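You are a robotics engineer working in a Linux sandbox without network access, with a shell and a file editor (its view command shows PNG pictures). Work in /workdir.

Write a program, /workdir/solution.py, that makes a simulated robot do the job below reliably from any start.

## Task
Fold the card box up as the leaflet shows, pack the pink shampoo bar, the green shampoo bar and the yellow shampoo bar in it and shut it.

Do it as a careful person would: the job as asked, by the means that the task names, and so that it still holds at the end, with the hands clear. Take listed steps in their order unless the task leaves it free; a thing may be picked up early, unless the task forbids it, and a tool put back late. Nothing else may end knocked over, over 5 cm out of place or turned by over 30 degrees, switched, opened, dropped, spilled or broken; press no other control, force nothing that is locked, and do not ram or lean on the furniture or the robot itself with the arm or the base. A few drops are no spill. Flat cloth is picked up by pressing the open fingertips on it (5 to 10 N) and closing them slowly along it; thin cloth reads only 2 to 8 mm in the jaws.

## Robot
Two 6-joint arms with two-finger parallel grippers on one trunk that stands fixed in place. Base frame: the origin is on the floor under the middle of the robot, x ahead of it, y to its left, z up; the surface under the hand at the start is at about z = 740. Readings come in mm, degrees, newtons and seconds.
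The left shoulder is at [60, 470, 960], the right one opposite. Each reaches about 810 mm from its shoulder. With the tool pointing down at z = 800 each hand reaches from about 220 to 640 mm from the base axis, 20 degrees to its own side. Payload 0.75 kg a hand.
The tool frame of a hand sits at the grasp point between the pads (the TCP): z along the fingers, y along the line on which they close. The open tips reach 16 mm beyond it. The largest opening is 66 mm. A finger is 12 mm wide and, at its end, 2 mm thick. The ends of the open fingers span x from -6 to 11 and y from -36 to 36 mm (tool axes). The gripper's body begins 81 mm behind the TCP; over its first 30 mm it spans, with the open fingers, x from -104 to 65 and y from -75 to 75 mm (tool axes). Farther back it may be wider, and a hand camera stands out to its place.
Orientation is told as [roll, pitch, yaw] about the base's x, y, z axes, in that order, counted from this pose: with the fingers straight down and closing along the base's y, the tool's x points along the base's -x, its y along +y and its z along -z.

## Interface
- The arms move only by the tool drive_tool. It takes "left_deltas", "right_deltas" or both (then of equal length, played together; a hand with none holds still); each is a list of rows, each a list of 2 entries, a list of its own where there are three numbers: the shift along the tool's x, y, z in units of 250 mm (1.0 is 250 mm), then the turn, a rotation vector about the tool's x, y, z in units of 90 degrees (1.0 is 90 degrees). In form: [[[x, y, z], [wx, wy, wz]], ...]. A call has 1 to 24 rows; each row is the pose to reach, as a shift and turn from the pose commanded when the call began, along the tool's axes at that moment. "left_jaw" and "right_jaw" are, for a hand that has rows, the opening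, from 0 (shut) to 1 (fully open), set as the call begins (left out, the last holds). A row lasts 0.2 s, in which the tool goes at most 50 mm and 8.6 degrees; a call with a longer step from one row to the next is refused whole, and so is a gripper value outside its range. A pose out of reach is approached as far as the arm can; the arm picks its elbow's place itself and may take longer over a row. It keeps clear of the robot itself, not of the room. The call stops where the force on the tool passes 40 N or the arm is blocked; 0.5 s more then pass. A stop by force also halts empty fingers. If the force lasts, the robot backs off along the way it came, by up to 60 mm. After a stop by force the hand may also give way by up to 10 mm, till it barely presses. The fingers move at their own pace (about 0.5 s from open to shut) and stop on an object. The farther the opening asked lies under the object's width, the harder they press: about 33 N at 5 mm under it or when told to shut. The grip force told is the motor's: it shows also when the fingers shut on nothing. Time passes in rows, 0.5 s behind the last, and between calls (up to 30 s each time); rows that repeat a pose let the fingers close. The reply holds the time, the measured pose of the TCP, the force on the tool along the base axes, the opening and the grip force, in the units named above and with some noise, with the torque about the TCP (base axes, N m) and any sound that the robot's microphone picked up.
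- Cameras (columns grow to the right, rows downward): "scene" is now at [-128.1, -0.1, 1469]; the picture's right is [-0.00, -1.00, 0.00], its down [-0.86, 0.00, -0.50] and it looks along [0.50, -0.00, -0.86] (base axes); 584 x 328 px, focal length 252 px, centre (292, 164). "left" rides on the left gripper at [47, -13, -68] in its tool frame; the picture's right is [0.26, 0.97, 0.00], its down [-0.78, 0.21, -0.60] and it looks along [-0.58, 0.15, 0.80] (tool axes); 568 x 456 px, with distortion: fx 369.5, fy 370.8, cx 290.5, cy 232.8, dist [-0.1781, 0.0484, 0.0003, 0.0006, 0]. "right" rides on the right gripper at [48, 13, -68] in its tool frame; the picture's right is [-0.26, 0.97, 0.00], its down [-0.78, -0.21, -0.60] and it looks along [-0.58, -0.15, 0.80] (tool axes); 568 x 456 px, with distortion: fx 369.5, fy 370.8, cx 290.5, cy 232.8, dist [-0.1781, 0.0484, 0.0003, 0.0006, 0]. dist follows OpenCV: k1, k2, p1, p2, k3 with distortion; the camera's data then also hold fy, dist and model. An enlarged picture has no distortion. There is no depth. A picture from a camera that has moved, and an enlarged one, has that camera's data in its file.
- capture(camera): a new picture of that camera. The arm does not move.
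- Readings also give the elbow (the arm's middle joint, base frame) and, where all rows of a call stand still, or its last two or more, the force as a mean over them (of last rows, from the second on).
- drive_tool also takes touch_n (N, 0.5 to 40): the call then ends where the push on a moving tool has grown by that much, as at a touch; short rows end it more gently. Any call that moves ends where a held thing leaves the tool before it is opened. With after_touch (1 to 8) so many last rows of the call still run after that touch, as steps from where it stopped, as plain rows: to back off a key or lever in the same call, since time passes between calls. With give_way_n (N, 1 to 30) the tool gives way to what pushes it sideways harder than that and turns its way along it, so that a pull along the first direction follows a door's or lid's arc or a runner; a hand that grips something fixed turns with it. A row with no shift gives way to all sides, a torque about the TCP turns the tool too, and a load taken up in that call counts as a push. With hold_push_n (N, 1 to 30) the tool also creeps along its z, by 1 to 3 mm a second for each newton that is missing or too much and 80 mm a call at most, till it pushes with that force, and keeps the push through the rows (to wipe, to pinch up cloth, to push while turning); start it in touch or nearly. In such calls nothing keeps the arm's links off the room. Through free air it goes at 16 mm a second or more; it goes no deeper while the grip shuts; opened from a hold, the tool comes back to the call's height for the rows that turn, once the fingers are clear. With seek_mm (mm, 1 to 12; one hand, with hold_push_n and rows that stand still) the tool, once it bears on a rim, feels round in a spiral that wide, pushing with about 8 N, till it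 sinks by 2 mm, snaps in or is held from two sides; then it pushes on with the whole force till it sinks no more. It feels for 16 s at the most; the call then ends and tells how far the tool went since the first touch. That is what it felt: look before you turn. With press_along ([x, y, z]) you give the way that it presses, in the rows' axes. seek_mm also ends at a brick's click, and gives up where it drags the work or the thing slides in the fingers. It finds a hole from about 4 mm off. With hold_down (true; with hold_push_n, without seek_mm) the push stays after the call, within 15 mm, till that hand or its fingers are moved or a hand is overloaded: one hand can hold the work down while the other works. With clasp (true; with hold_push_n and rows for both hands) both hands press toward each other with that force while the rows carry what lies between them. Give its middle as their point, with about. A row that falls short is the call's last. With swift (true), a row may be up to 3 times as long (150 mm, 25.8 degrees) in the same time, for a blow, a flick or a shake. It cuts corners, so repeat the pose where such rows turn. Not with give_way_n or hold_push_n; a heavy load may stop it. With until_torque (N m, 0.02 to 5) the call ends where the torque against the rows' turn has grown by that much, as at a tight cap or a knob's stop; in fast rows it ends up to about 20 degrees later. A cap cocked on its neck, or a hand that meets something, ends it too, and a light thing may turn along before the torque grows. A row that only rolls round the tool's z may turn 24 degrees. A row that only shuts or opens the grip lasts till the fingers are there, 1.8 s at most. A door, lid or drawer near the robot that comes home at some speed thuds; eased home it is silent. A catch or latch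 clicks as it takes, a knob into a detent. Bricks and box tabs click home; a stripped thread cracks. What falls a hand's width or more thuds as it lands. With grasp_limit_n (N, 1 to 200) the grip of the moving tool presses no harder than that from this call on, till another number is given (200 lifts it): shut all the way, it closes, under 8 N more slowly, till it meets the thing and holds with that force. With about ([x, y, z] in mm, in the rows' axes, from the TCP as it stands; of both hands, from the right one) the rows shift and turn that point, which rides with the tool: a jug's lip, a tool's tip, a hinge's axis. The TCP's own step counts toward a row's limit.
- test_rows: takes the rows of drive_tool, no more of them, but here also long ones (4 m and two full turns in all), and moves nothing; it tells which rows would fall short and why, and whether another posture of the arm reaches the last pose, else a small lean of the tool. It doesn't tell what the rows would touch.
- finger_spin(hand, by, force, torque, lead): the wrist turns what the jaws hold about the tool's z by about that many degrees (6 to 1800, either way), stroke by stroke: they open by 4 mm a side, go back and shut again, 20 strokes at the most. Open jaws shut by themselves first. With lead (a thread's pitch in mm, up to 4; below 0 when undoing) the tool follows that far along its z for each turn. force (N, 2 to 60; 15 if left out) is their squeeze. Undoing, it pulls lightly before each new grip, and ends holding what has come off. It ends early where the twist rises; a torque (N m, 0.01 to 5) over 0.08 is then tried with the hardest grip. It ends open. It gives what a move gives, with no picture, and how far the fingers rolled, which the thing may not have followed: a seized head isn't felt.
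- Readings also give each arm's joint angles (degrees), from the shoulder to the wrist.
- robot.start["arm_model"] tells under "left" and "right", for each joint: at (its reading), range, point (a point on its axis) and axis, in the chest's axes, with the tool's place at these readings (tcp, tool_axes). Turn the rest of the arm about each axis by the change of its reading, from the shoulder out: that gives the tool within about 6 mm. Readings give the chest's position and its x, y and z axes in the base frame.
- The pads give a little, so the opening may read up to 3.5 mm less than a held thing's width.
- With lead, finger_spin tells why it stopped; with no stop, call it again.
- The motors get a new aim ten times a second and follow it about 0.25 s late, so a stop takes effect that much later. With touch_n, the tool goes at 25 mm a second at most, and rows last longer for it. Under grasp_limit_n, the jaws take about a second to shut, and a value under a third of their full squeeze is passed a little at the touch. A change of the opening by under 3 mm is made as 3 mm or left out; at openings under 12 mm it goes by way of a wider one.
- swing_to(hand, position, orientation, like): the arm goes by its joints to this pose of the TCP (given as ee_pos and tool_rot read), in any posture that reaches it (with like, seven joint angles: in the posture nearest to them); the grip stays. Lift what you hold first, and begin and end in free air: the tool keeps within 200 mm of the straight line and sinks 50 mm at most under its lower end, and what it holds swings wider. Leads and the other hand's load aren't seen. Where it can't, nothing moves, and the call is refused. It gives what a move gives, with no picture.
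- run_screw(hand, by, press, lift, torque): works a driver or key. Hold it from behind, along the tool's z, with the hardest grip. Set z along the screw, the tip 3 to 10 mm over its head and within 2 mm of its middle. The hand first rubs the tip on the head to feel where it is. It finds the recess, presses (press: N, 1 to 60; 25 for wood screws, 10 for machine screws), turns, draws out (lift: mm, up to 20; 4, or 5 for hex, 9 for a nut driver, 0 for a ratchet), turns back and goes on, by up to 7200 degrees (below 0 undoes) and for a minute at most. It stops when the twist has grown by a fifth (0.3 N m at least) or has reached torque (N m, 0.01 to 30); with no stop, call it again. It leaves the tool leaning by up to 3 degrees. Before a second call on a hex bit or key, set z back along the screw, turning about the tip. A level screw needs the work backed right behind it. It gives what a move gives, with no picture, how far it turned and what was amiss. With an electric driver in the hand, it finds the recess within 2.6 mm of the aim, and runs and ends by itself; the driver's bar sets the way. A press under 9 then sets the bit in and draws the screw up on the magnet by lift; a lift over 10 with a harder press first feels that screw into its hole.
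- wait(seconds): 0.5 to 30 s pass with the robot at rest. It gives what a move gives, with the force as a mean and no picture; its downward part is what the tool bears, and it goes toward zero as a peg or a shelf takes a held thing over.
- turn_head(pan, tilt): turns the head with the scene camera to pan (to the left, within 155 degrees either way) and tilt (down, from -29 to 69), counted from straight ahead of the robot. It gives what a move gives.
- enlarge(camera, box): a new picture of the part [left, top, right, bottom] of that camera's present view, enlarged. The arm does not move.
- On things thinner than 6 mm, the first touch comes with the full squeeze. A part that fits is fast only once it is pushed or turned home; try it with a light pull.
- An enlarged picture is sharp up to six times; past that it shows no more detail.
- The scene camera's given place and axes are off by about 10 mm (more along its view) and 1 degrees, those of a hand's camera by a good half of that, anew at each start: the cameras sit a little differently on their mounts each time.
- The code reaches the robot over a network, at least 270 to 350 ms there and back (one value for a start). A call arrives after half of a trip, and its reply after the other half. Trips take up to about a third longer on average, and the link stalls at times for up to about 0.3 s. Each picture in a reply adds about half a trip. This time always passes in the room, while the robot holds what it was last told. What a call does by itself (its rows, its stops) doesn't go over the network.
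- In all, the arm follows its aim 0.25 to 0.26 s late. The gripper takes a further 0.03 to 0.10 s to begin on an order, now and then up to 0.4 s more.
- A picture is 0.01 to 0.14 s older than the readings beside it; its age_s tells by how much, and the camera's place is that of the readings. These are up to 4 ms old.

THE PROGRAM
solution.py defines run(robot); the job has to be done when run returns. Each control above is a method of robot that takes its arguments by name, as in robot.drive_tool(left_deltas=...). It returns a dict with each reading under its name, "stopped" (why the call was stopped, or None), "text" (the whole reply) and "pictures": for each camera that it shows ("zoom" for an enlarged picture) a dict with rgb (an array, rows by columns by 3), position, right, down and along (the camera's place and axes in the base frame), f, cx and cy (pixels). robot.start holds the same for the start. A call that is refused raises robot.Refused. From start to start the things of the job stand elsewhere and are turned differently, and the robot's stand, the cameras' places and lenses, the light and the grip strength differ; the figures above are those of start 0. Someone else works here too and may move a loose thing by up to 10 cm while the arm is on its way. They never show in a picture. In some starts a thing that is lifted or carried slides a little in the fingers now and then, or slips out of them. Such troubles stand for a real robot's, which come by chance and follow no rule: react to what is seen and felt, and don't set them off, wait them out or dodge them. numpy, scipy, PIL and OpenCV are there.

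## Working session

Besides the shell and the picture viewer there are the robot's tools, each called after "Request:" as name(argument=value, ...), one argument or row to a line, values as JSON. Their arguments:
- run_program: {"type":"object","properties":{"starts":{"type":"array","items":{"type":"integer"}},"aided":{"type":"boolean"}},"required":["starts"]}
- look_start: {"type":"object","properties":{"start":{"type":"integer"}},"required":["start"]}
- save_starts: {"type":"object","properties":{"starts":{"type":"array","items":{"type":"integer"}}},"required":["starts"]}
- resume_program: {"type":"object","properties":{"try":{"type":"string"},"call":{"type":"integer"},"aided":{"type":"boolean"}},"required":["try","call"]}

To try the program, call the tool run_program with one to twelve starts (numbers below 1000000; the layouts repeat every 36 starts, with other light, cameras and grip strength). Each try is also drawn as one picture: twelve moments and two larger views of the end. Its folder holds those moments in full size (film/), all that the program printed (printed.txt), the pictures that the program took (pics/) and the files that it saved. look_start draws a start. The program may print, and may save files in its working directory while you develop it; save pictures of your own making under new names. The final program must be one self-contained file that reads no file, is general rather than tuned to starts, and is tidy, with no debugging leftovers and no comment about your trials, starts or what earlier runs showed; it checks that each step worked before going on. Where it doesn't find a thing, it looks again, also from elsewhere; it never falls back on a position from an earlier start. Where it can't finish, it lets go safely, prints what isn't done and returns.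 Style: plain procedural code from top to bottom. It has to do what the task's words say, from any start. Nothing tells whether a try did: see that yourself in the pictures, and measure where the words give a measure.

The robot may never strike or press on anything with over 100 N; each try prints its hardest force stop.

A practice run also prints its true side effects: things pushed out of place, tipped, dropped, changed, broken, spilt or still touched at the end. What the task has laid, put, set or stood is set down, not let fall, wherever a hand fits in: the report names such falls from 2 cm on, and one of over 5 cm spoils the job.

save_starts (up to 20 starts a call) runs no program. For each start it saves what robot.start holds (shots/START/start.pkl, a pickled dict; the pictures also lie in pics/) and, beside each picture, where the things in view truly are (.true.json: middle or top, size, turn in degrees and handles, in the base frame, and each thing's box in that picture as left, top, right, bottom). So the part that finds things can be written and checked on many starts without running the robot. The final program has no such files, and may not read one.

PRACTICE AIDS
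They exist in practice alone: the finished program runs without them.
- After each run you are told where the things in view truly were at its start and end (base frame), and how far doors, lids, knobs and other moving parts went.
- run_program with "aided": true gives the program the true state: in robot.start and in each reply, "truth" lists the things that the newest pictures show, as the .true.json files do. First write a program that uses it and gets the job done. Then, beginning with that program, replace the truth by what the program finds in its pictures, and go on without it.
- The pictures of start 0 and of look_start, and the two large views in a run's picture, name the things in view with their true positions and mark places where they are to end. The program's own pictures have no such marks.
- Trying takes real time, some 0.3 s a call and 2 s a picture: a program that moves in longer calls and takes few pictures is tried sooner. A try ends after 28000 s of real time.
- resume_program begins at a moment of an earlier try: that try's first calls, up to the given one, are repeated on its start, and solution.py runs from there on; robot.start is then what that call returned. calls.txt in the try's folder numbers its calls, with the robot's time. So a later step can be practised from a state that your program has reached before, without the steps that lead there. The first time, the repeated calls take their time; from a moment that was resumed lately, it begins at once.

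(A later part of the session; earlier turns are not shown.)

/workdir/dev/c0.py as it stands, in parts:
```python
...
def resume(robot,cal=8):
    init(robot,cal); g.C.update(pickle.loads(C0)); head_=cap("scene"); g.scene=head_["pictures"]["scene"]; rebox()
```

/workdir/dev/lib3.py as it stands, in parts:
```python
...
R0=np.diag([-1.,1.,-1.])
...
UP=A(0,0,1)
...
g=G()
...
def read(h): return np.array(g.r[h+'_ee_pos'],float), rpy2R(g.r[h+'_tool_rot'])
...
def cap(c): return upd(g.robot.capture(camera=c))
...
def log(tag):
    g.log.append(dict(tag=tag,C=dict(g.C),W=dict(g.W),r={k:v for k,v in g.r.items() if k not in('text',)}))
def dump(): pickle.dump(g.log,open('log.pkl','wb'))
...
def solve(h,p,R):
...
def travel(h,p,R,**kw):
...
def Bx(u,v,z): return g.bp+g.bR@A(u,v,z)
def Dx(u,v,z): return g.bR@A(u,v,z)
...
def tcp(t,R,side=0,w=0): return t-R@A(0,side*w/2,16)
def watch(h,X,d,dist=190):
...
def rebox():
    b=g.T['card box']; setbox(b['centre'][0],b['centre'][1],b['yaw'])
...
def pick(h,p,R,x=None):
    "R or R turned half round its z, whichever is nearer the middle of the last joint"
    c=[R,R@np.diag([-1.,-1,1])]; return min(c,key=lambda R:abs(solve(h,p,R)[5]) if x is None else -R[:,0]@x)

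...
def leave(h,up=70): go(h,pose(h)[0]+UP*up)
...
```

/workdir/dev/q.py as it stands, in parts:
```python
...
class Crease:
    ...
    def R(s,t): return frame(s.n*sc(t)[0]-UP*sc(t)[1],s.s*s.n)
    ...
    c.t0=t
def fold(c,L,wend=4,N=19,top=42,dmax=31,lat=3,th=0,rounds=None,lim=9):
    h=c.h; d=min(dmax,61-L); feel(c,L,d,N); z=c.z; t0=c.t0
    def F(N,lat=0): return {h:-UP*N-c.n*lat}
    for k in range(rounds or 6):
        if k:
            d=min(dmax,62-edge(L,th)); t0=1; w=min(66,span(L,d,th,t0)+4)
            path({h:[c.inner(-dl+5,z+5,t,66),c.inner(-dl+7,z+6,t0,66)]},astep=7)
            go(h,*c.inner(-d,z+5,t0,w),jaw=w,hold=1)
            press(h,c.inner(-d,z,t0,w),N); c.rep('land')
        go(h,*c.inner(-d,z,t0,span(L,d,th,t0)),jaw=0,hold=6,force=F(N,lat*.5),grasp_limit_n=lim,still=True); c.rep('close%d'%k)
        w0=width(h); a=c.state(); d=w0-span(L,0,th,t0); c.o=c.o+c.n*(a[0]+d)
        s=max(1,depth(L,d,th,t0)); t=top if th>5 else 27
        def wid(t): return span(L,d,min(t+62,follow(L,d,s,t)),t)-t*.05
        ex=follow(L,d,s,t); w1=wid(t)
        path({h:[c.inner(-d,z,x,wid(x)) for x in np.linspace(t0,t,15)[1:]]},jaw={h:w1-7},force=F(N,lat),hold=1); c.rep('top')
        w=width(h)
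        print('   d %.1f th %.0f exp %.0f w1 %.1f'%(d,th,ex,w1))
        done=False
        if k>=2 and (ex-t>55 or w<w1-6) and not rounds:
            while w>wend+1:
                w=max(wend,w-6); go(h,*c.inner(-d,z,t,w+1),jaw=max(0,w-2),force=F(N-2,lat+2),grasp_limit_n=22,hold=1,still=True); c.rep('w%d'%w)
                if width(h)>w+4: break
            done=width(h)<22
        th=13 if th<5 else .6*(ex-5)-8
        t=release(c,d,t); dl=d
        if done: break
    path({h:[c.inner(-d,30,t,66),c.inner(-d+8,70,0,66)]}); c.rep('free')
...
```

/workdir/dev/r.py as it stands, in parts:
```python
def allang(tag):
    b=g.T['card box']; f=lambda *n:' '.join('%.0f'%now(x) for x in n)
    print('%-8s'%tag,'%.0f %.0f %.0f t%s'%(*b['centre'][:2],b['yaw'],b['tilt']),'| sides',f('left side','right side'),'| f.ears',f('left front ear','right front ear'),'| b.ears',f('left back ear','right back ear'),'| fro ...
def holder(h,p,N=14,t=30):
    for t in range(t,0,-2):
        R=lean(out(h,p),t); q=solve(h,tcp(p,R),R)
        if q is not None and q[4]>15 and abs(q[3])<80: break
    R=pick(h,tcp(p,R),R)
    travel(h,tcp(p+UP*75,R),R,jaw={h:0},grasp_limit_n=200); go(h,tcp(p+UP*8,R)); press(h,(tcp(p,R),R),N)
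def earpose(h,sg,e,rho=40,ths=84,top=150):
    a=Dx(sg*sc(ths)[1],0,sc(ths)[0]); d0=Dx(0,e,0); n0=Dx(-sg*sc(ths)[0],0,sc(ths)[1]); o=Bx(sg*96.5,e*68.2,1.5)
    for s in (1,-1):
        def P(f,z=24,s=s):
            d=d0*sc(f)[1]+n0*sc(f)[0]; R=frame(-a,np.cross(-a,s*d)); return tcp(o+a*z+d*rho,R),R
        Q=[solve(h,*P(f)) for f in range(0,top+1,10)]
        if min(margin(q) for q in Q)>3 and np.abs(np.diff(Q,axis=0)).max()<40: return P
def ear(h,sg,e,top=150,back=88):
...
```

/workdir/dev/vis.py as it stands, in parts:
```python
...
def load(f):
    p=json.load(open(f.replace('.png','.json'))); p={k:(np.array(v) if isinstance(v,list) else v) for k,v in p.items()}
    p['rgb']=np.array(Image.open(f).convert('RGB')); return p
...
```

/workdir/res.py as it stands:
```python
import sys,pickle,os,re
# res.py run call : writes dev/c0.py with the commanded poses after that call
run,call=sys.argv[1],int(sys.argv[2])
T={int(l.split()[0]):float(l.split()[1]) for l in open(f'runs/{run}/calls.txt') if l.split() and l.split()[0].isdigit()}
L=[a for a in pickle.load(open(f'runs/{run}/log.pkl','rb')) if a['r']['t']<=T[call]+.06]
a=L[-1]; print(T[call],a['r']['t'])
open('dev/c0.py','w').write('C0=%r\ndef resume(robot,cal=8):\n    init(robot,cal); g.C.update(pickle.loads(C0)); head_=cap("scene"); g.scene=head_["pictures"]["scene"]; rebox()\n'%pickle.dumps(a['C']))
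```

Request:
resume_program(
  try="040_start8",
  call=78,
  aided=true,
)

```text
start 8: the program crashed; ended at 236 s after 40 calls; force stops 0; side effects: bar box inner is still touched; picture: runs/044_start8/film.png
truly, at the start (base frame, mm): card box middle [400.0, 9.0, 741.0], turned 172.0 degrees; shampoo bar middle [300.0, 353.0, 759.0], turned -102.0 degrees; card box inside top [400.0, 7.0, 743.0], turned 172.0 degrees; shampoo bar middle [386.0, 325.0, 759.0], turned -116.0 degrees; shampoo bar middle [471.0, 297.0, 759.0], turned -105.0 degrees; card box right side middle [282.0, 26.0, 741.0], turned to 0.0 degrees (shut 90.0, open 0.0); card box right back ear middle [269.0, -66.0, 741.0], turned to 0.0 degrees (shut 90.0, open 0.0); card box right front ear middle [297.0, 122.0, 741.0], turned to -0.0 degrees (shut 90.0, open 0.0); drying board middle [386.0, 325.0, 744.0], turned -108.0 degrees; card box back wall middle [387.0, -84.0, 741.0], turned to -0.0 degrees (shut 90.0, open 0.0); card box front wall middle [414.0, 102.0, 741.0], turned to -0.0 degrees (shut 90.0, open 0.0); card box right lid wing middle [265.0, -159.0, 741.0], turned to 0.0 degrees (shut 90.0, open 0.0); card box wall top middle [418.0, 128.0, 741.0], turned to -0.0 degrees (shut 90.0, open 0.0); card box inner wall middle [422.0, 153.0, 741.0], turned to 0.0 degrees (shut 90.0, open 0.0); card box lid middle [374.0, -172.0, 741.0], turned to 0.0 degrees (shut 90.0, open 0.0); card box left side middle [518.0, -8.0, 741.0], turned to 0.0 degrees (shut 90.0, open 0.0)
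truly, at the end (base frame, mm): card box middle [389.0, -185.0, 742.0], turned 170.0 degrees; shampoo bar middle [300.0, 353.0, 759.0], turned -102.0 degrees; card box inside top [389.0, -187.0, 743.0], turned 170.0 degrees; shampoo bar middle [386.0, 325.0, 759.0], turned -116.0 degrees; shampoo bar middle [471.0, 297.0, 759.0], turned -105.0 degrees; card box inner wall middle [415.0, -42.0, 741.0], turned to 0.6 degrees (shut 90.0, open 0.0); card box wall top middle [411.0, -67.0, 741.0], turned to -0.5 degrees (shut 90.0, open 0.0); card box left front ear middle [475.0, -124.0, 769.0], turned to 76.9 degrees (shut 90.0, open 0.0); card box front wall middle [406.0, -92.0, 742.0], turned to 0.1 degrees (shut 90.0, open 0.0); card box right front ear middle [308.0, -72.0, 764.0], turned to -0.7 degrees (shut 90.0, open 0.0); card box right side middle [291.0, -167.0, 764.0], turned to 80.6 degrees (shut 90.0, open 0.0); card box left side middle [489.0, -203.0, 764.0], turned to 78.8 degrees (shut 90.0, open 0.0); card box right back ear middle [302.0, -244.0, 768.0], turned to 77.4 degrees (shut 90.0, open 0.0); card box left back ear middle [452.0, -271.0, 769.0], turned to 78.0 degrees (shut 90.0, open 0.0); card box back wall middle [373.0, -278.0, 742.0], turned to -0.3 degrees (shut 90.0, open 0.0); box leaflet middle [729.0, 24.0, 873.0], turned -105.0 degrees
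truly, parts that move: card box right side turns from 90 (shut) to 0 (open) degrees: 0 at the start, 0 to 84.8 on the way, 80.6 at the end; card box right back ear turns from 90 (shut) to 0 (open) degrees: 0 at the start, -0.9 to 149 on the way, 77.4 at the end; card box right front ear turns from 90 (shut) to 0 (open) degrees: -0 at the start, -0.7 to -0 on the way, -0.7 at the end; card box back wall turns from 90 (shut) to 0 (open) degrees: -0 at the start, -0.6 to 0.4 on the way, -0.3 at the end; card box front wall turns from 90 (shut) to 0 (open) degrees: -0 at the start, -4.5 to 0.4 on the way, 0.1 at the end; card box right lid wing turns from 90 (shut) to 0 (open) degrees: 0 at the start, 0 to 0 on the way, 0 at the end; card box wall top turns from 90 (shut) to 0 (open) degrees: -0 at the start, -0.5 to 1.6 on the way, -0.5 at the end; card box inner wall turns from 90 (shut) to 0 (open) degrees: 0 at the start, 0 to 2.7 on the way, 0.6 at the end
] 170.0 [-0.5  0.  -0.2]
   f150 w1.8 f33 150.1 83.3 [389.0, -187.0, 742.0] 169.0 [-0.3 -0.3 -0. ]
   back w1.8 f33 89.3 83.8 [390.0, -187.0, 742.0] 170.0 [-0.7  0.5 -1. ]
   free w19.8 f0 78.1 77.6 [390.0, -187.0, 742.0] 170.0 [ 1.   0.6 -1.5]
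ear      390 -187 170 t0 | sides 78 80 | f.ears -1 -1 | b.ears 78 nan | front -0 -0 1 | lid -0 0 nan 0 nan
   down w25.8 f0 -1.0 77.6 [390.0, -187.0, 742.0] 170.0 [ 0.5 -1.8 -4.9]
   shut w1.8 f33 0.6 83.8 [390.0, -187.0, 742.0] 170.0 [ 0.6 -2.2 -5.4]
   f50 w1.8 f33 49.4 83.3 [390.0, -187.0, 743.0] 169.0 [ 1.2 -1.9 -4.4]
   f100 w1.8 f33 99.7 83.3 [390.0, -187.0, 743.0] 169.0 [ 0.3 -1.2 -4.4]
   f150 w1.8 f33 149.2 83.1 [390.0, -187.0, 745.0] 170.0 [-1.2 -0.2 -2.8]
   back w1.8 f33 88.2 83.1 [390.0, -187.0, 745.0] 169.0 [ 0.6 -2.  -2. ]
   free w19.8 f0 77.1 78.8 [390.0, -187.0, 742.0] 169.0 [-0.7  0.6 -1.5]
ear      390 -187 169 t0 | sides 79 80 | f.ears 77 -1 | b.ears 78 -1 | front -1 0 1 | lid 0 nan nan 0 nan
held     388 -184 170 t0 | sides 79 80 | f.ears 77 -1 | b.ears nan -1 | front -0 0 0 | lid 0 0 nan nan 0
   down w25.8 f0 -0.9 80.4 [388.0, -184.0, 742.0] 170.0 [ 0.1 -0.1 -1.5]
   shut w1.8 f33 0.0 84.8 [389.0, -185.0, 742.0] 170.0 [-1.4 -1.4 -2.9]
   f50 w1.8 f33 49.6 84.8 [389.0, -185.0, 742.0] 170.0 [-1.3 -1.9 -2.7]
   f100 w1.8 f33 99.4 84.7 [390.0, -185.0, 742.0] 170.0 [-0.1 -2.5 -2. ]
   f150 w1.8 f34 149.0 84.7 [390.0, -185.0, 742.0] 170.0 [ 1.1 -2.1 -1.6]
   back w1.8 f33 88.0 84.6 [389.0, -185.0, 742.0] 170.0 [-0.6 -1.5 -1.7]
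   free w19.8 f0 77.4 80.6 [389.0, -185.0, 742.0] 170.0 [ 1.7 -1.6  0.5]
ear      389 -185 170 t0 | sides 79 81 | f.ears 77 -1 | b.ears 78 77 | front 0 -0 1 | lid -0 nan nan nan 0
STOP short [('right', array([313., -91., 835.]), array([303., -60., 832.]))]
Traceback (most recent call last):
  File "solution.py", line 316, in run
    for e in (1,-1): rebox(); ear('right',sg,e); allang('ear')
                              ~~~^^^^^^^^^^^^^^
  File "solution.py", line 301, in ear
    travel(h,*P(0,75),jaw={h:26},grasp_limit_n=200); go(h,*P(0)); rep('down')
    ~~~~~~^^^^^^^^^^^^^^^^^^^^^^^^^^^^^^^^^^^^^^^^^
  File "solution.py", line 158, in travel
    return path({h:K[1:]},step=40,astep=7.5,**kw)
  File "solution.py", line 99, in path
    raise Stop
<run_path>.Stop
```

```bash
cd /workdir
python3 - <<'E'
import re
s=open('dev/q.py').read()
s=s.replace("rounds=None,lim=9):","rounds=None,lim=9,yl=8,first=27):").replace("t=top if th>5 else 27","t=top if th>5 else first").replace("th=13 if th<5 else .6*(ex-5)-8","th=.6*(ex-(3 if th<5 else 5))-yl")
open('dev/q.py','w').write(s)
s=open('dev/r.py').read()
s=s.replace("def holder(h,p,N=14,t=30):","def holder(h,p,N=14,t=30,x=None):").replace("R=pick(h,tcp(p,R),R)\n    travel(h,tcp(p+UP*75","R=pick(h,tcp(p,R),R,x); print('holder',t,R[:,0],solve(h,tcp(p,R),R))\n    travel(h,tcp(p+UP*75")
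open('dev/r.py','w').write(s)
E
cat > dev/e17.py <<'E'
def run(robot):
    resume(robot); h='right'
    try:
        for sg in (-1,1):
            rebox(); travel('right',*earpose('right',sg,1)(0,95))
            holder('left',Bx(-sg*75,-148,3),x=Dx(sg,0,0)); allang('held')
            for e in (1,-1): rebox(); ear('right',sg,e,155); allang('ear')
            travel('right',*earpose('right',sg,1)(88,95))
            leave('left',80)
        travel('left',[330,250,950],R0)
        watch('left',Bx(0,-80,10),Dx(.3,-1,.5),400)
        rebox(); fold(Crease(h,(0,-120),(0,-1),['inner wall','wall top','front wall']),45,wend=5,yl=16,first=40)
        allang('hook'); cap('left')
    finally: dump()
E
cat dev/lib3.py dev/q.py dev/r.py dev/c0.py dev/e17.py > solution.py
```

```text
(no output)
```

Request:
resume_program(
  try="040_start8",
  call=78,
  aided=true,
)

```text
start 8: the program crashed; ended at 248 s after 44 calls; force stops 0; side effects: bar box inner is still touched; bar box right front ear is still touched; picture: runs/045_start8/film.png
truly, at the start (base frame, mm): card box middle [400.0, 9.0, 741.0], turned 172.0 degrees; shampoo bar middle [300.0, 353.0, 759.0], turned -102.0 degrees; card box inside top [400.0, 7.0, 743.0], turned 172.0 degrees; shampoo bar middle [386.0, 325.0, 759.0], turned -116.0 degrees; shampoo bar middle [471.0, 297.0, 759.0], turned -105.0 degrees; card box right side middle [282.0, 26.0, 741.0], turned to 0.0 degrees (shut 90.0, open 0.0); card box right back ear middle [269.0, -66.0, 741.0], turned to 0.0 degrees (shut 90.0, open 0.0); card box right front ear middle [297.0, 122.0, 741.0], turned to -0.0 degrees (shut 90.0, open 0.0); drying board middle [386.0, 325.0, 744.0], turned -108.0 degrees; card box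 back wall middle [387.0, -84.0, 741.0], turned to -0.0 degrees (shut 90.0, open 0.0); card box front wall middle [414.0, 102.0, 741.0], turned to -0.0 degrees (shut 90.0, open 0.0); card box right lid wing middle [265.0, -159.0, 741.0], turned to 0.0 degrees (shut 90.0, open 0.0); card box wall top middle [418.0, 128.0, 741.0], turned to -0.0 degrees (shut 90.0, open 0.0); card box inner wall middle [422.0, 153.0, 741.0], turned to 0.0 degrees (shut 90.0, open 0.0); card box lid middle [374.0, -172.0, 741.0], turned to 0.0 degrees (shut 90.0, open 0.0); card box left side middle [518.0, -8.0, 741.0], turned to 0.0 degrees (shut 90.0, open 0.0)
truly, at the end (base frame, mm): card box middle [390.0, -183.0, 742.0], turned 170.0 degrees; shampoo bar middle [300.0, 353.0, 759.0], turned -102.0 degrees; card box inside top [390.0, -185.0, 743.0], turned 170.0 degrees; shampoo bar middle [386.0, 325.0, 759.0], turned -116.0 degrees; shampoo bar middle [471.0, 297.0, 759.0], turned -105.0 degrees; card box right front ear middle [313.0, -72.0, 764.0], turned to 7.8 degrees (shut 90.0, open 0.0); card box inner wall middle [415.0, -40.0, 741.0], turned to 0.5 degrees (shut 90.0, open 0.0); card box wall top middle [411.0, -65.0, 741.0], turned to -0.3 degrees (shut 90.0, open 0.0); card box left front ear middle [474.0, -124.0, 769.0], turned to 79.8 degrees (shut 90.0, open 0.0); card box front wall middle [406.0, -91.0, 742.0], turned to -0.0 degrees (shut 90.0, open 0.0); card box right side middle [292.0, -166.0, 764.0], turned to 83.5 degrees (shut 90.0, open 0.0); card box left side middle [489.0, -201.0, 764.0], turned to 79.8 degrees (shut 90.0, open 0.0); card box right back ear middle [304.0, -242.0, 767.0], turned to 79.7 degrees (shut 90.0, open 0.0); card box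 back wall middle [374.0, -276.0, 742.0], turned to -0.2 degrees (shut 90.0, open 0.0); card box left back ear middle [452.0, -268.0, 768.0], turned to 80.7 degrees (shut 90.0, open 0.0); box leaflet middle [729.0, 24.0, 873.0], turned -105.0 degrees
truly, parts that move: card box right side turns from 90 (shut) to 0 (open) degrees: 0 at the start, 0 to 85 on the way, 83.5 at the end; card box right back ear turns from 90 (shut) to 0 (open) degrees: 0 at the start, -0.9 to 153.3 on the way, 79.7 at the end; card box right front ear turns from 90 (shut) to 0 (open) degrees: -0 at the start, -0.7 to 7.8 on the way, 7.8 at the end; card box back wall turns from 90 (shut) to 0 (open) degrees: -0 at the start, -0.5 to 0.3 on the way, -0.2 at the end; card box front wall turns from 90 (shut) to 0 (open) degrees: -0 at the start, -1.7 to 0.5 on the way, -0 at the end; card box right lid wing turns from 90 (shut) to 0 (open) degrees: 0 at the start, 0 to 0.1 on the way, 0.1 at the end; card box wall top turns from 90 (shut) to 0 (open) degrees: -0 at the start, -0.4 to 0.5 on the way, -0.3 at the end; card box inner wall turns from 90 (shut) to 0 (open) degrees: 0 at the start, 0 to 0.7 on the way, 0.5 at the end
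89.0, -186.0, 742.0] 169.0 [ 0.9  0.1 -0.7]
   free w19.8 f0 80.8 79.7 [389.0, -186.0, 742.0] 169.0 [ 1.3  1.5 -0. ]
ear      389 -186 169 t0 | sides 80 80 | f.ears -1 -1 | b.ears 81 nan | front -1 -0 0 | lid 0 0 nan 0 nan
   down w25.8 f0 -1.0 79.7 [389.0, -186.0, 742.0] 169.0 [ 0.5 -0.5  1.1]
   shut w1.8 f33 -0.6 83.8 [389.0, -186.0, 742.0] 169.0 [ 0.9 -0.5  0.1]
   f50 w1.8 f33 48.5 84.1 [389.0, -186.0, 742.0] 169.0 [ 1.1 -0.3 -0.7]
   f100 w1.8 f32 98.3 84.2 [389.0, -186.0, 742.0] 169.0 [ 0.2  0.8 -0.7]
   f155 w1.8 f33 153.8 84.1 [390.0, -186.0, 742.0] 170.0 [-0.9  0.5 -0.1]
   back w1.8 f33 87.0 83.8 [390.0, -186.0, 742.0] 170.0 [ 0.9 -0.2  0.7]
   free w19.8 f0 79.9 80.0 [390.0, -186.0, 742.0] 170.0 [-1.9  2.7 -1.4]
ear      390 -186 170 t0 | sides 80 80 | f.ears 80 -1 | b.ears 81 -1 | front -2 0 1 | lid 0 nan nan 0 nan
holder 30 [-0.8 -0.6  0. ] [50.5 61.4 52.5  0.  36.1 90. ]
held     389 -183 170 t0 | sides 80 80 | f.ears 80 -1 | b.ears nan -1 | front -0 0 0 | lid 0 -0 nan nan 0
   down w25.8 f0 -0.9 80.4 [389.0, -183.0, 742.0] 170.0 [ 0.1 -1.7 -0.4]
   shut w1.8 f33 -0.3 85.0 [390.0, -184.0, 742.0] 170.0 [-1.4 -2.2 -1.9]
   f50 w1.8 f34 49.5 84.7 [390.0, -184.0, 742.0] 170.0 [-1.  -2.2 -1.9]
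   f100 w1.8 f33 99.1 85.0 [390.0, -184.0, 742.0] 170.0 [ 0.1 -2.5 -1.7]
   f155 w1.8 f33 153.3 84.7 [390.0, -184.0, 742.0] 170.0 [ 1.1 -2.  -0.3]
   back w1.8 f33 88.0 84.6 [390.0, -183.0, 742.0] 170.0 [-0.8 -1.3 -1.3]
   free w19.8 f0 79.7 80.6 [390.0, -183.0, 742.0] 170.0 [ 2.2  0.  -0. ]
ear      390 -183 170 t0 | sides 80 81 | f.ears 80 nan | b.ears 81 80 | front -0 -0 0 | lid -0 0 nan nan 0
   down w25.8 f0 -0.7 80.6 [390.0, -183.0, 742.0] 170.0 [-0.9 -0.2 -0.1]
   shut w1.8 f33 0.1 83.1 [390.0, -183.0, 742.0] 170.0 [-0.2 -1.  -1.5]
STOP short [('right', array([315., -61., 781.]), array([337., -78., 784.]))]
Traceback (most recent call last):
  File "solution.py", line 316, in run
    for e in (1,-1): rebox(); ear('right',sg,e,155); allang('ear')
                              ~~~^^^^^^^^^^^^^^^^^^
  File "solution.py", line 304, in ear
    path({h:[P(f) for f in np.linspace(a,b,8)[1:]]},astep=8); rep('f%d'%b)
    ~~~~^^^^^^^^^^^^^^^^^^^^^^^^^^^^^^^^^^^^^^^^^^^^^^^^^^^^
  File "solution.py", line 99, in path
    raise Stop
<run_path>.Stop
```

```bash
cd /workdir && ls runs/045_start8/film && tail -5 runs/045_start8/calls.txt && python3 - <<'E'
import pickle
L=pickle.load(open('runs/045_start8/log.pkl','rb'))
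r=L[-1]['r']
for k,v in r.items():
    if k!='truth': print(k,v)
E
```

```text
00_148s.png
01_149s.png
02_157s.png
03_166s.png
04_179s.png
05_189s.png
06_189s.png
07_200s.png
08_215s.png
09_228s.png
10_243s.png
11_248s.png
118 239.6 s drive_tool
119 243.2 s drive_tool
120 244.4 s drive_tool
121 246.3 s drive_tool
122 247.5 s drive_tool
stopped short [('right', array([315., -61., 781.]), array([337., -78., 784.]))]
t 247.5
left_ee_pos [483.8, -42.4, 754.4]
left_tool_rot [-29.7, -2.3, 37.3]
left_contact_force [-1.4, 2.4, 16.6]
left_wrist_torque [-0.14, -0.02, -0.01]
left_width 0.0
left_finger_force 25.3
left_joint angles [50.7, 61.6, 0.0, 52.6, -1.7, 36.1, 88.5]
left_elbow [245.0, 244.0, 1049.9]
right_ee_pos [315.9, -53.9, 780.2]
right_tool_rot [-9.4, 0.2, 78.6]
right_contact_force [-4.7, -8.7, 2.6]
right_wrist_torque [0.15, 0.03, 0.09]
right_width 1.8
right_finger_force 33.2
right_joint angles [62.1, 39.4, 0.0, 86.7, -11.5, 52.0, -9.5]
right_elbow [170.9, -260.9, 1154.0]
chest position [-0.3, 0.0, 960.1]
chest axes [[1.0, 0.0, 0.0003], [0.0, 1.0, -0.0001], [-0.0003, 0.0001, 1.0]]
head pan, tilt [-15.0, 54.9]
taken 
arm_model {'left': {'at': [25.47, -4.34, 0.0, 111.6, -0.06, 73.88, 25.26], 'range': [[-175.0, 175.0], [-104.0, 70.0], [0.0, 0.0], [2.0, 178.0], [-175.0, 175.0], [-105.0, 126.0], [-175.0, 175.0]], 'point': [[60.0, 470.0, -48.0], [60.0, 470.0, 0.0], [60.0, 470.0, 0.0], [93.1, 454.2, 303.6], [265.6, 372.1, 244.3], [351.8, 331.0, 214.6], [349.9, 332.0, 109.9]], 'axis': [[0.0, 0.0, -1.0], [0.43, 0.9028, 0.0], [0.0, 0.0, 0.0], [0.43, 0.9028, 0.0], [-0.8622, 0.4106, 0.2968], [0.4303, 0.9027, 0.001], [0.0176, -0.0095, 0.9998]], 'slides': [False, False, False, False, False, False, False], 'tcp': [348.3, 332.9, 14.9], 'tool_axes': [[-0.9999, 0.003, 0.0168], [0.0031, 1.0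, 0.0094], [-0.0168, 0.0095, -0.9998]]}, 'right': {'at': [64.87, 39.91, 0.0, 51.9, 0.05, 89.59, 64.45], 'range': [[-175.0, 175.0], [-104.0, 70.0], [0.0, 0.0], [2.0, 178.0], [-175.0, 175.0], [-105.0, 126.0], [-175.0, 175.0]], 'point': [[60.0, -470.0, -48.1], [60.0, -470.0, 0.0], [60.0, -470.0, 0.0], [161.1, -254.4, 191.9], [246.0, -73.4, 185.6], [288.4, 17.1, 182.4], [287.3, 14.8, 77.7]], 'axis': [[0.0, 0.0, 1.0], [-0.9054, 0.4246, 0.0], [0.0, 0.0, 0.0], [-0.9054, 0.4246, 0.0], [0.4244, 0.9049, -0.0317], [-0.9054, 0.4246, 0.0009], [-0.0113, -0.0219, -0.9997]], 'slides': [False, False, False, False, False, False, False], 'tcp': [286.3, 12.7, -17.3], 'tool_axes': [[-0.9999, -0.0065, 0.0106], [-0.0068, 0.9997, -0.0218], [-0.0105, -0.0219, -0.9997]]}}
right joints allow a turn about the tool's z of [0.0, -160.0]
left joints allow a turn about the tool's z of [260.0, -80.0]
left_mean force [-1.36, 2.01, 16.55]
right_mean force [-1.23, -2.29, 2.85]
right hand out of reach, approached as far as the arm can row 2 (row 2: the arm would meet the other arm; short by 6.0 mm and 7.0 degrees)
```

View /workdir/runs/045_start8/film.png

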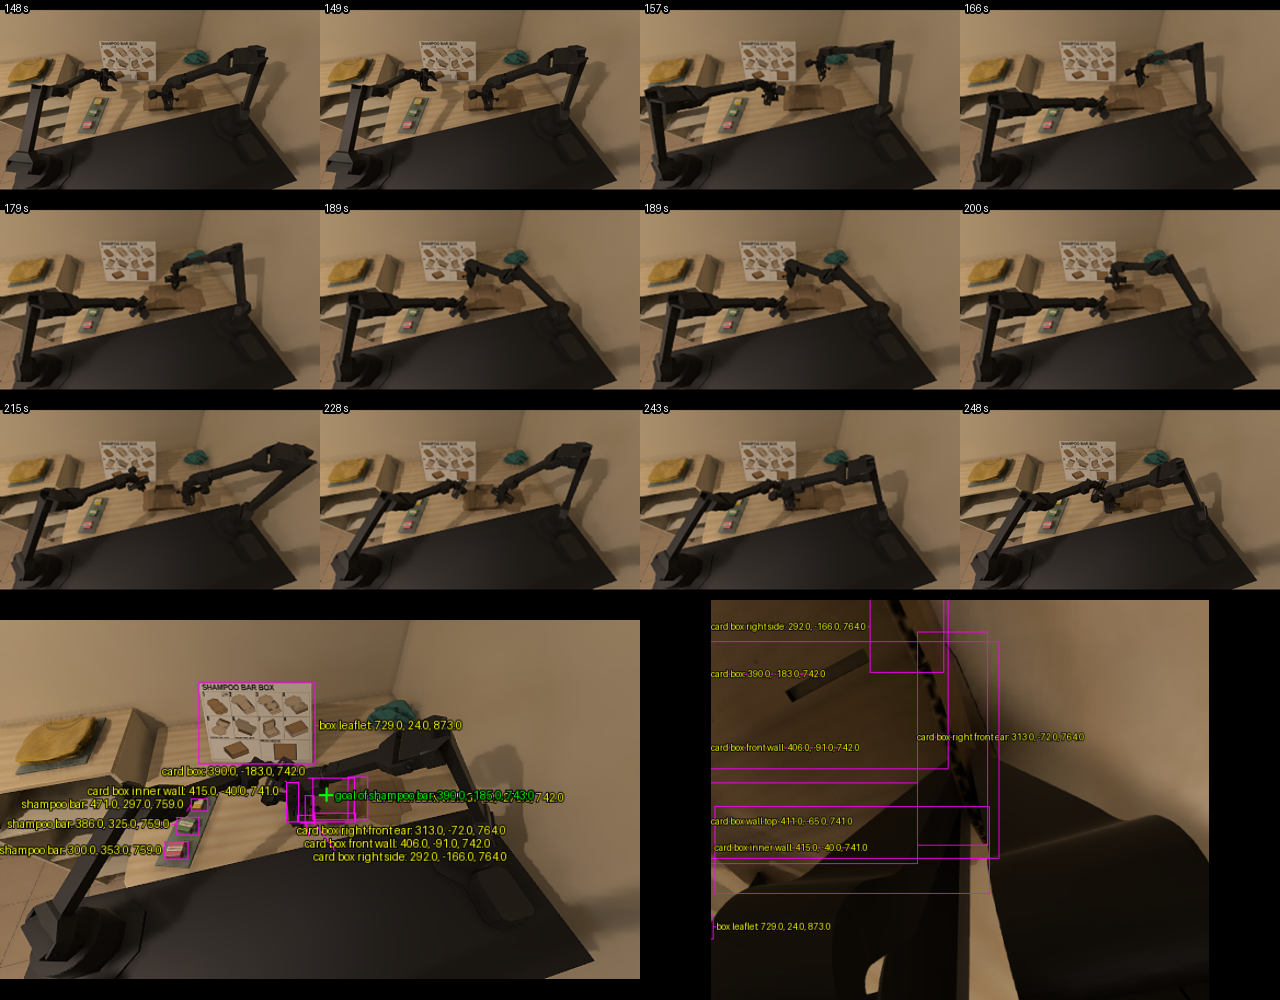

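```bash
cd /workdir && python3 res.py 045_start8 118 && cat > dev/e18.py <<'E'
def run(robot):
    resume(robot); h='right'
    try:
        leave('left',90); travel('left',[350,100,900],g.W['left'][1])
        holder('right',Bx(-20,150,3),t=10); allang('held')
        rebox(); ear('left',1,-1,155); allang('ear')
        leave('right',90)
        travel('left',[330,250,950],R0)
        watch('left',Bx(0,-80,10),Dx(.3,-1,.5),400)
        rebox(); fold(Crease(h,(0,-120),(0,-1),['inner wall','wall top','front wall']),45,wend=5,yl=16,first=40)
        allang('hook'); cap('left')
    finally: dump()
E
cat dev/lib3.py dev/q.py dev/r.py dev/c0.py dev/e18.py > solution.py
```

```text
239.6 239.6
```

Request:
resume_program(
  try="045_start8",
  call=118,
  aided=true,
)

```text
start 8: the program crashed; ended at 251 s after 6 calls; force stops 0; side effects: bar box lid is still touched; picture: runs/046_start8/film.png
truly, at the start (base frame, mm): card box middle [400.0, 9.0, 741.0], turned 172.0 degrees; shampoo bar middle [300.0, 353.0, 759.0], turned -102.0 degrees; card box inside top [400.0, 7.0, 743.0], turned 172.0 degrees; shampoo bar middle [386.0, 325.0, 759.0], turned -116.0 degrees; shampoo bar middle [471.0, 297.0, 759.0], turned -105.0 degrees; card box right side middle [282.0, 26.0, 741.0], turned to 0.0 degrees (shut 90.0, open 0.0); card box right back ear middle [269.0, -66.0, 741.0], turned to 0.0 degrees (shut 90.0, open 0.0); card box right front ear middle [297.0, 122.0, 741.0], turned to -0.0 degrees (shut 90.0, open 0.0); drying board middle [386.0, 325.0, 744.0], turned -108.0 degrees; card box back wall middle [387.0, -84.0, 741.0], turned to -0.0 degrees (shut 90.0, open 0.0); card box front wall middle [414.0, 102.0, 741.0], turned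 to -0.0 degrees (shut 90.0, open 0.0); card box right lid wing middle [265.0, -159.0, 741.0], turned to 0.0 degrees (shut 90.0, open 0.0); card box wall top middle [418.0, 128.0, 741.0], turned to -0.0 degrees (shut 90.0, open 0.0); card box inner wall middle [422.0, 153.0, 741.0], turned to 0.0 degrees (shut 90.0, open 0.0); card box lid middle [374.0, -172.0, 741.0], turned to 0.0 degrees (shut 90.0, open 0.0); card box left side middle [518.0, -8.0, 741.0], turned to 0.0 degrees (shut 90.0, open 0.0)
truly, at the end (base frame, mm): card box middle [389.0, -181.0, 742.0], turned 171.0 degrees; shampoo bar middle [300.0, 353.0, 759.0], turned -102.0 degrees; card box inside top [388.0, -183.0, 743.0], turned 171.0 degrees; shampoo bar middle [386.0, 325.0, 759.0], turned -116.0 degrees; shampoo bar middle [471.0, 297.0, 759.0], turned -105.0 degrees; card box lid middle [359.0, -362.0, 741.0], turned to 0.1 degrees (shut 90.0, open 0.0); card box back wall middle [373.0, -274.0, 741.0], turned to -0.0 degrees (shut 90.0, open 0.0); card box left lid wing middle [466.0, -382.0, 741.0], turned to 0.1 degrees (shut 90.0, open 0.0); card box left back ear middle [452.0, -265.0, 768.0], turned to 80.7 degrees (shut 90.0, open 0.0); card box lid flap middle [345.0, -445.0, 741.0], turned to 0.0 degrees (shut 90.0, open 0.0); card box right back ear middle [302.0, -240.0, 768.0], turned to 79.7 degrees (shut 90.0, open 0.0); card box right lid wing middle [251.0, -347.0, 742.0], turned to 0.1 degrees (shut 90.0, open 0.0); card box left side middle [488.0, -197.0, 764.0], turned to 79.8 degrees (shut 90.0, open 0.0); card box right side middle [290.0, -164.0, 764.0], turned to 80.6 degrees (shut 90.0, open 0.0); card box inner wall middle [413.0, -37.0, 742.0], turned to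 0.1 degrees (shut 90.0, open 0.0); card box right front ear middle [305.0, -69.0, 764.0], turned to -0.7 degrees (shut 90.0, open 0.0)
truly, parts that move: card box right side turns from 90 (shut) to 0 (open) degrees: 0 at the start, 0 to 85 on the way, 80.6 at the end; card box right back ear turns from 90 (shut) to 0 (open) degrees: 0 at the start, -0.9 to 153.3 on the way, 79.7 at the end; card box right front ear turns from 90 (shut) to 0 (open) degrees: -0 at the start, -0.7 to -0 on the way, -0.7 at the end; card box back wall turns from 90 (shut) to 0 (open) degrees: -0 at the start, -0.5 to 0.3 on the way, -0 at the end; card box front wall turns from 90 (shut) to 0 (open) degrees: -0 at the start, -1.7 to 0.5 on the way, 0 at the end; card box right lid wing turns from 90 (shut) to 0 (open) degrees: 0 at the start, 0 to 0.1 on the way, 0.1 at the end; card box wall top turns from 90 (shut) to 0 (open) degrees: -0 at the start, -0.4 to 0.5 on the way, -0.1 at the end; card box inner wall turns from 90 (shut) to 0 (open) degrees: 0 at the start, 0 to 0.7 on the way, 0.1 at the end
holder 10 [-0.4  0.9 -0. ] [ 22.8  21.7 128.9   0.   19.4  90. ]
held     389 -181 171 t0 | sides 80 81 | f.ears nan -1 | b.ears 81 80 | front nan nan 0 | lid -0 0 0 0 0
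Traceback (most recent call last):
  File "solution.py", line 315, in run
    rebox(); ear('left',1,-1,155); allang('ear')
             ~~~^^^^^^^^^^^^^^^^^
  File "solution.py", line 301, in ear
    travel(h,*P(0,75),jaw={h:26},grasp_limit_n=200); go(h,*P(0)); rep('down')
              ~^^^^^^
TypeError: 'NoneType' object is not callable
```

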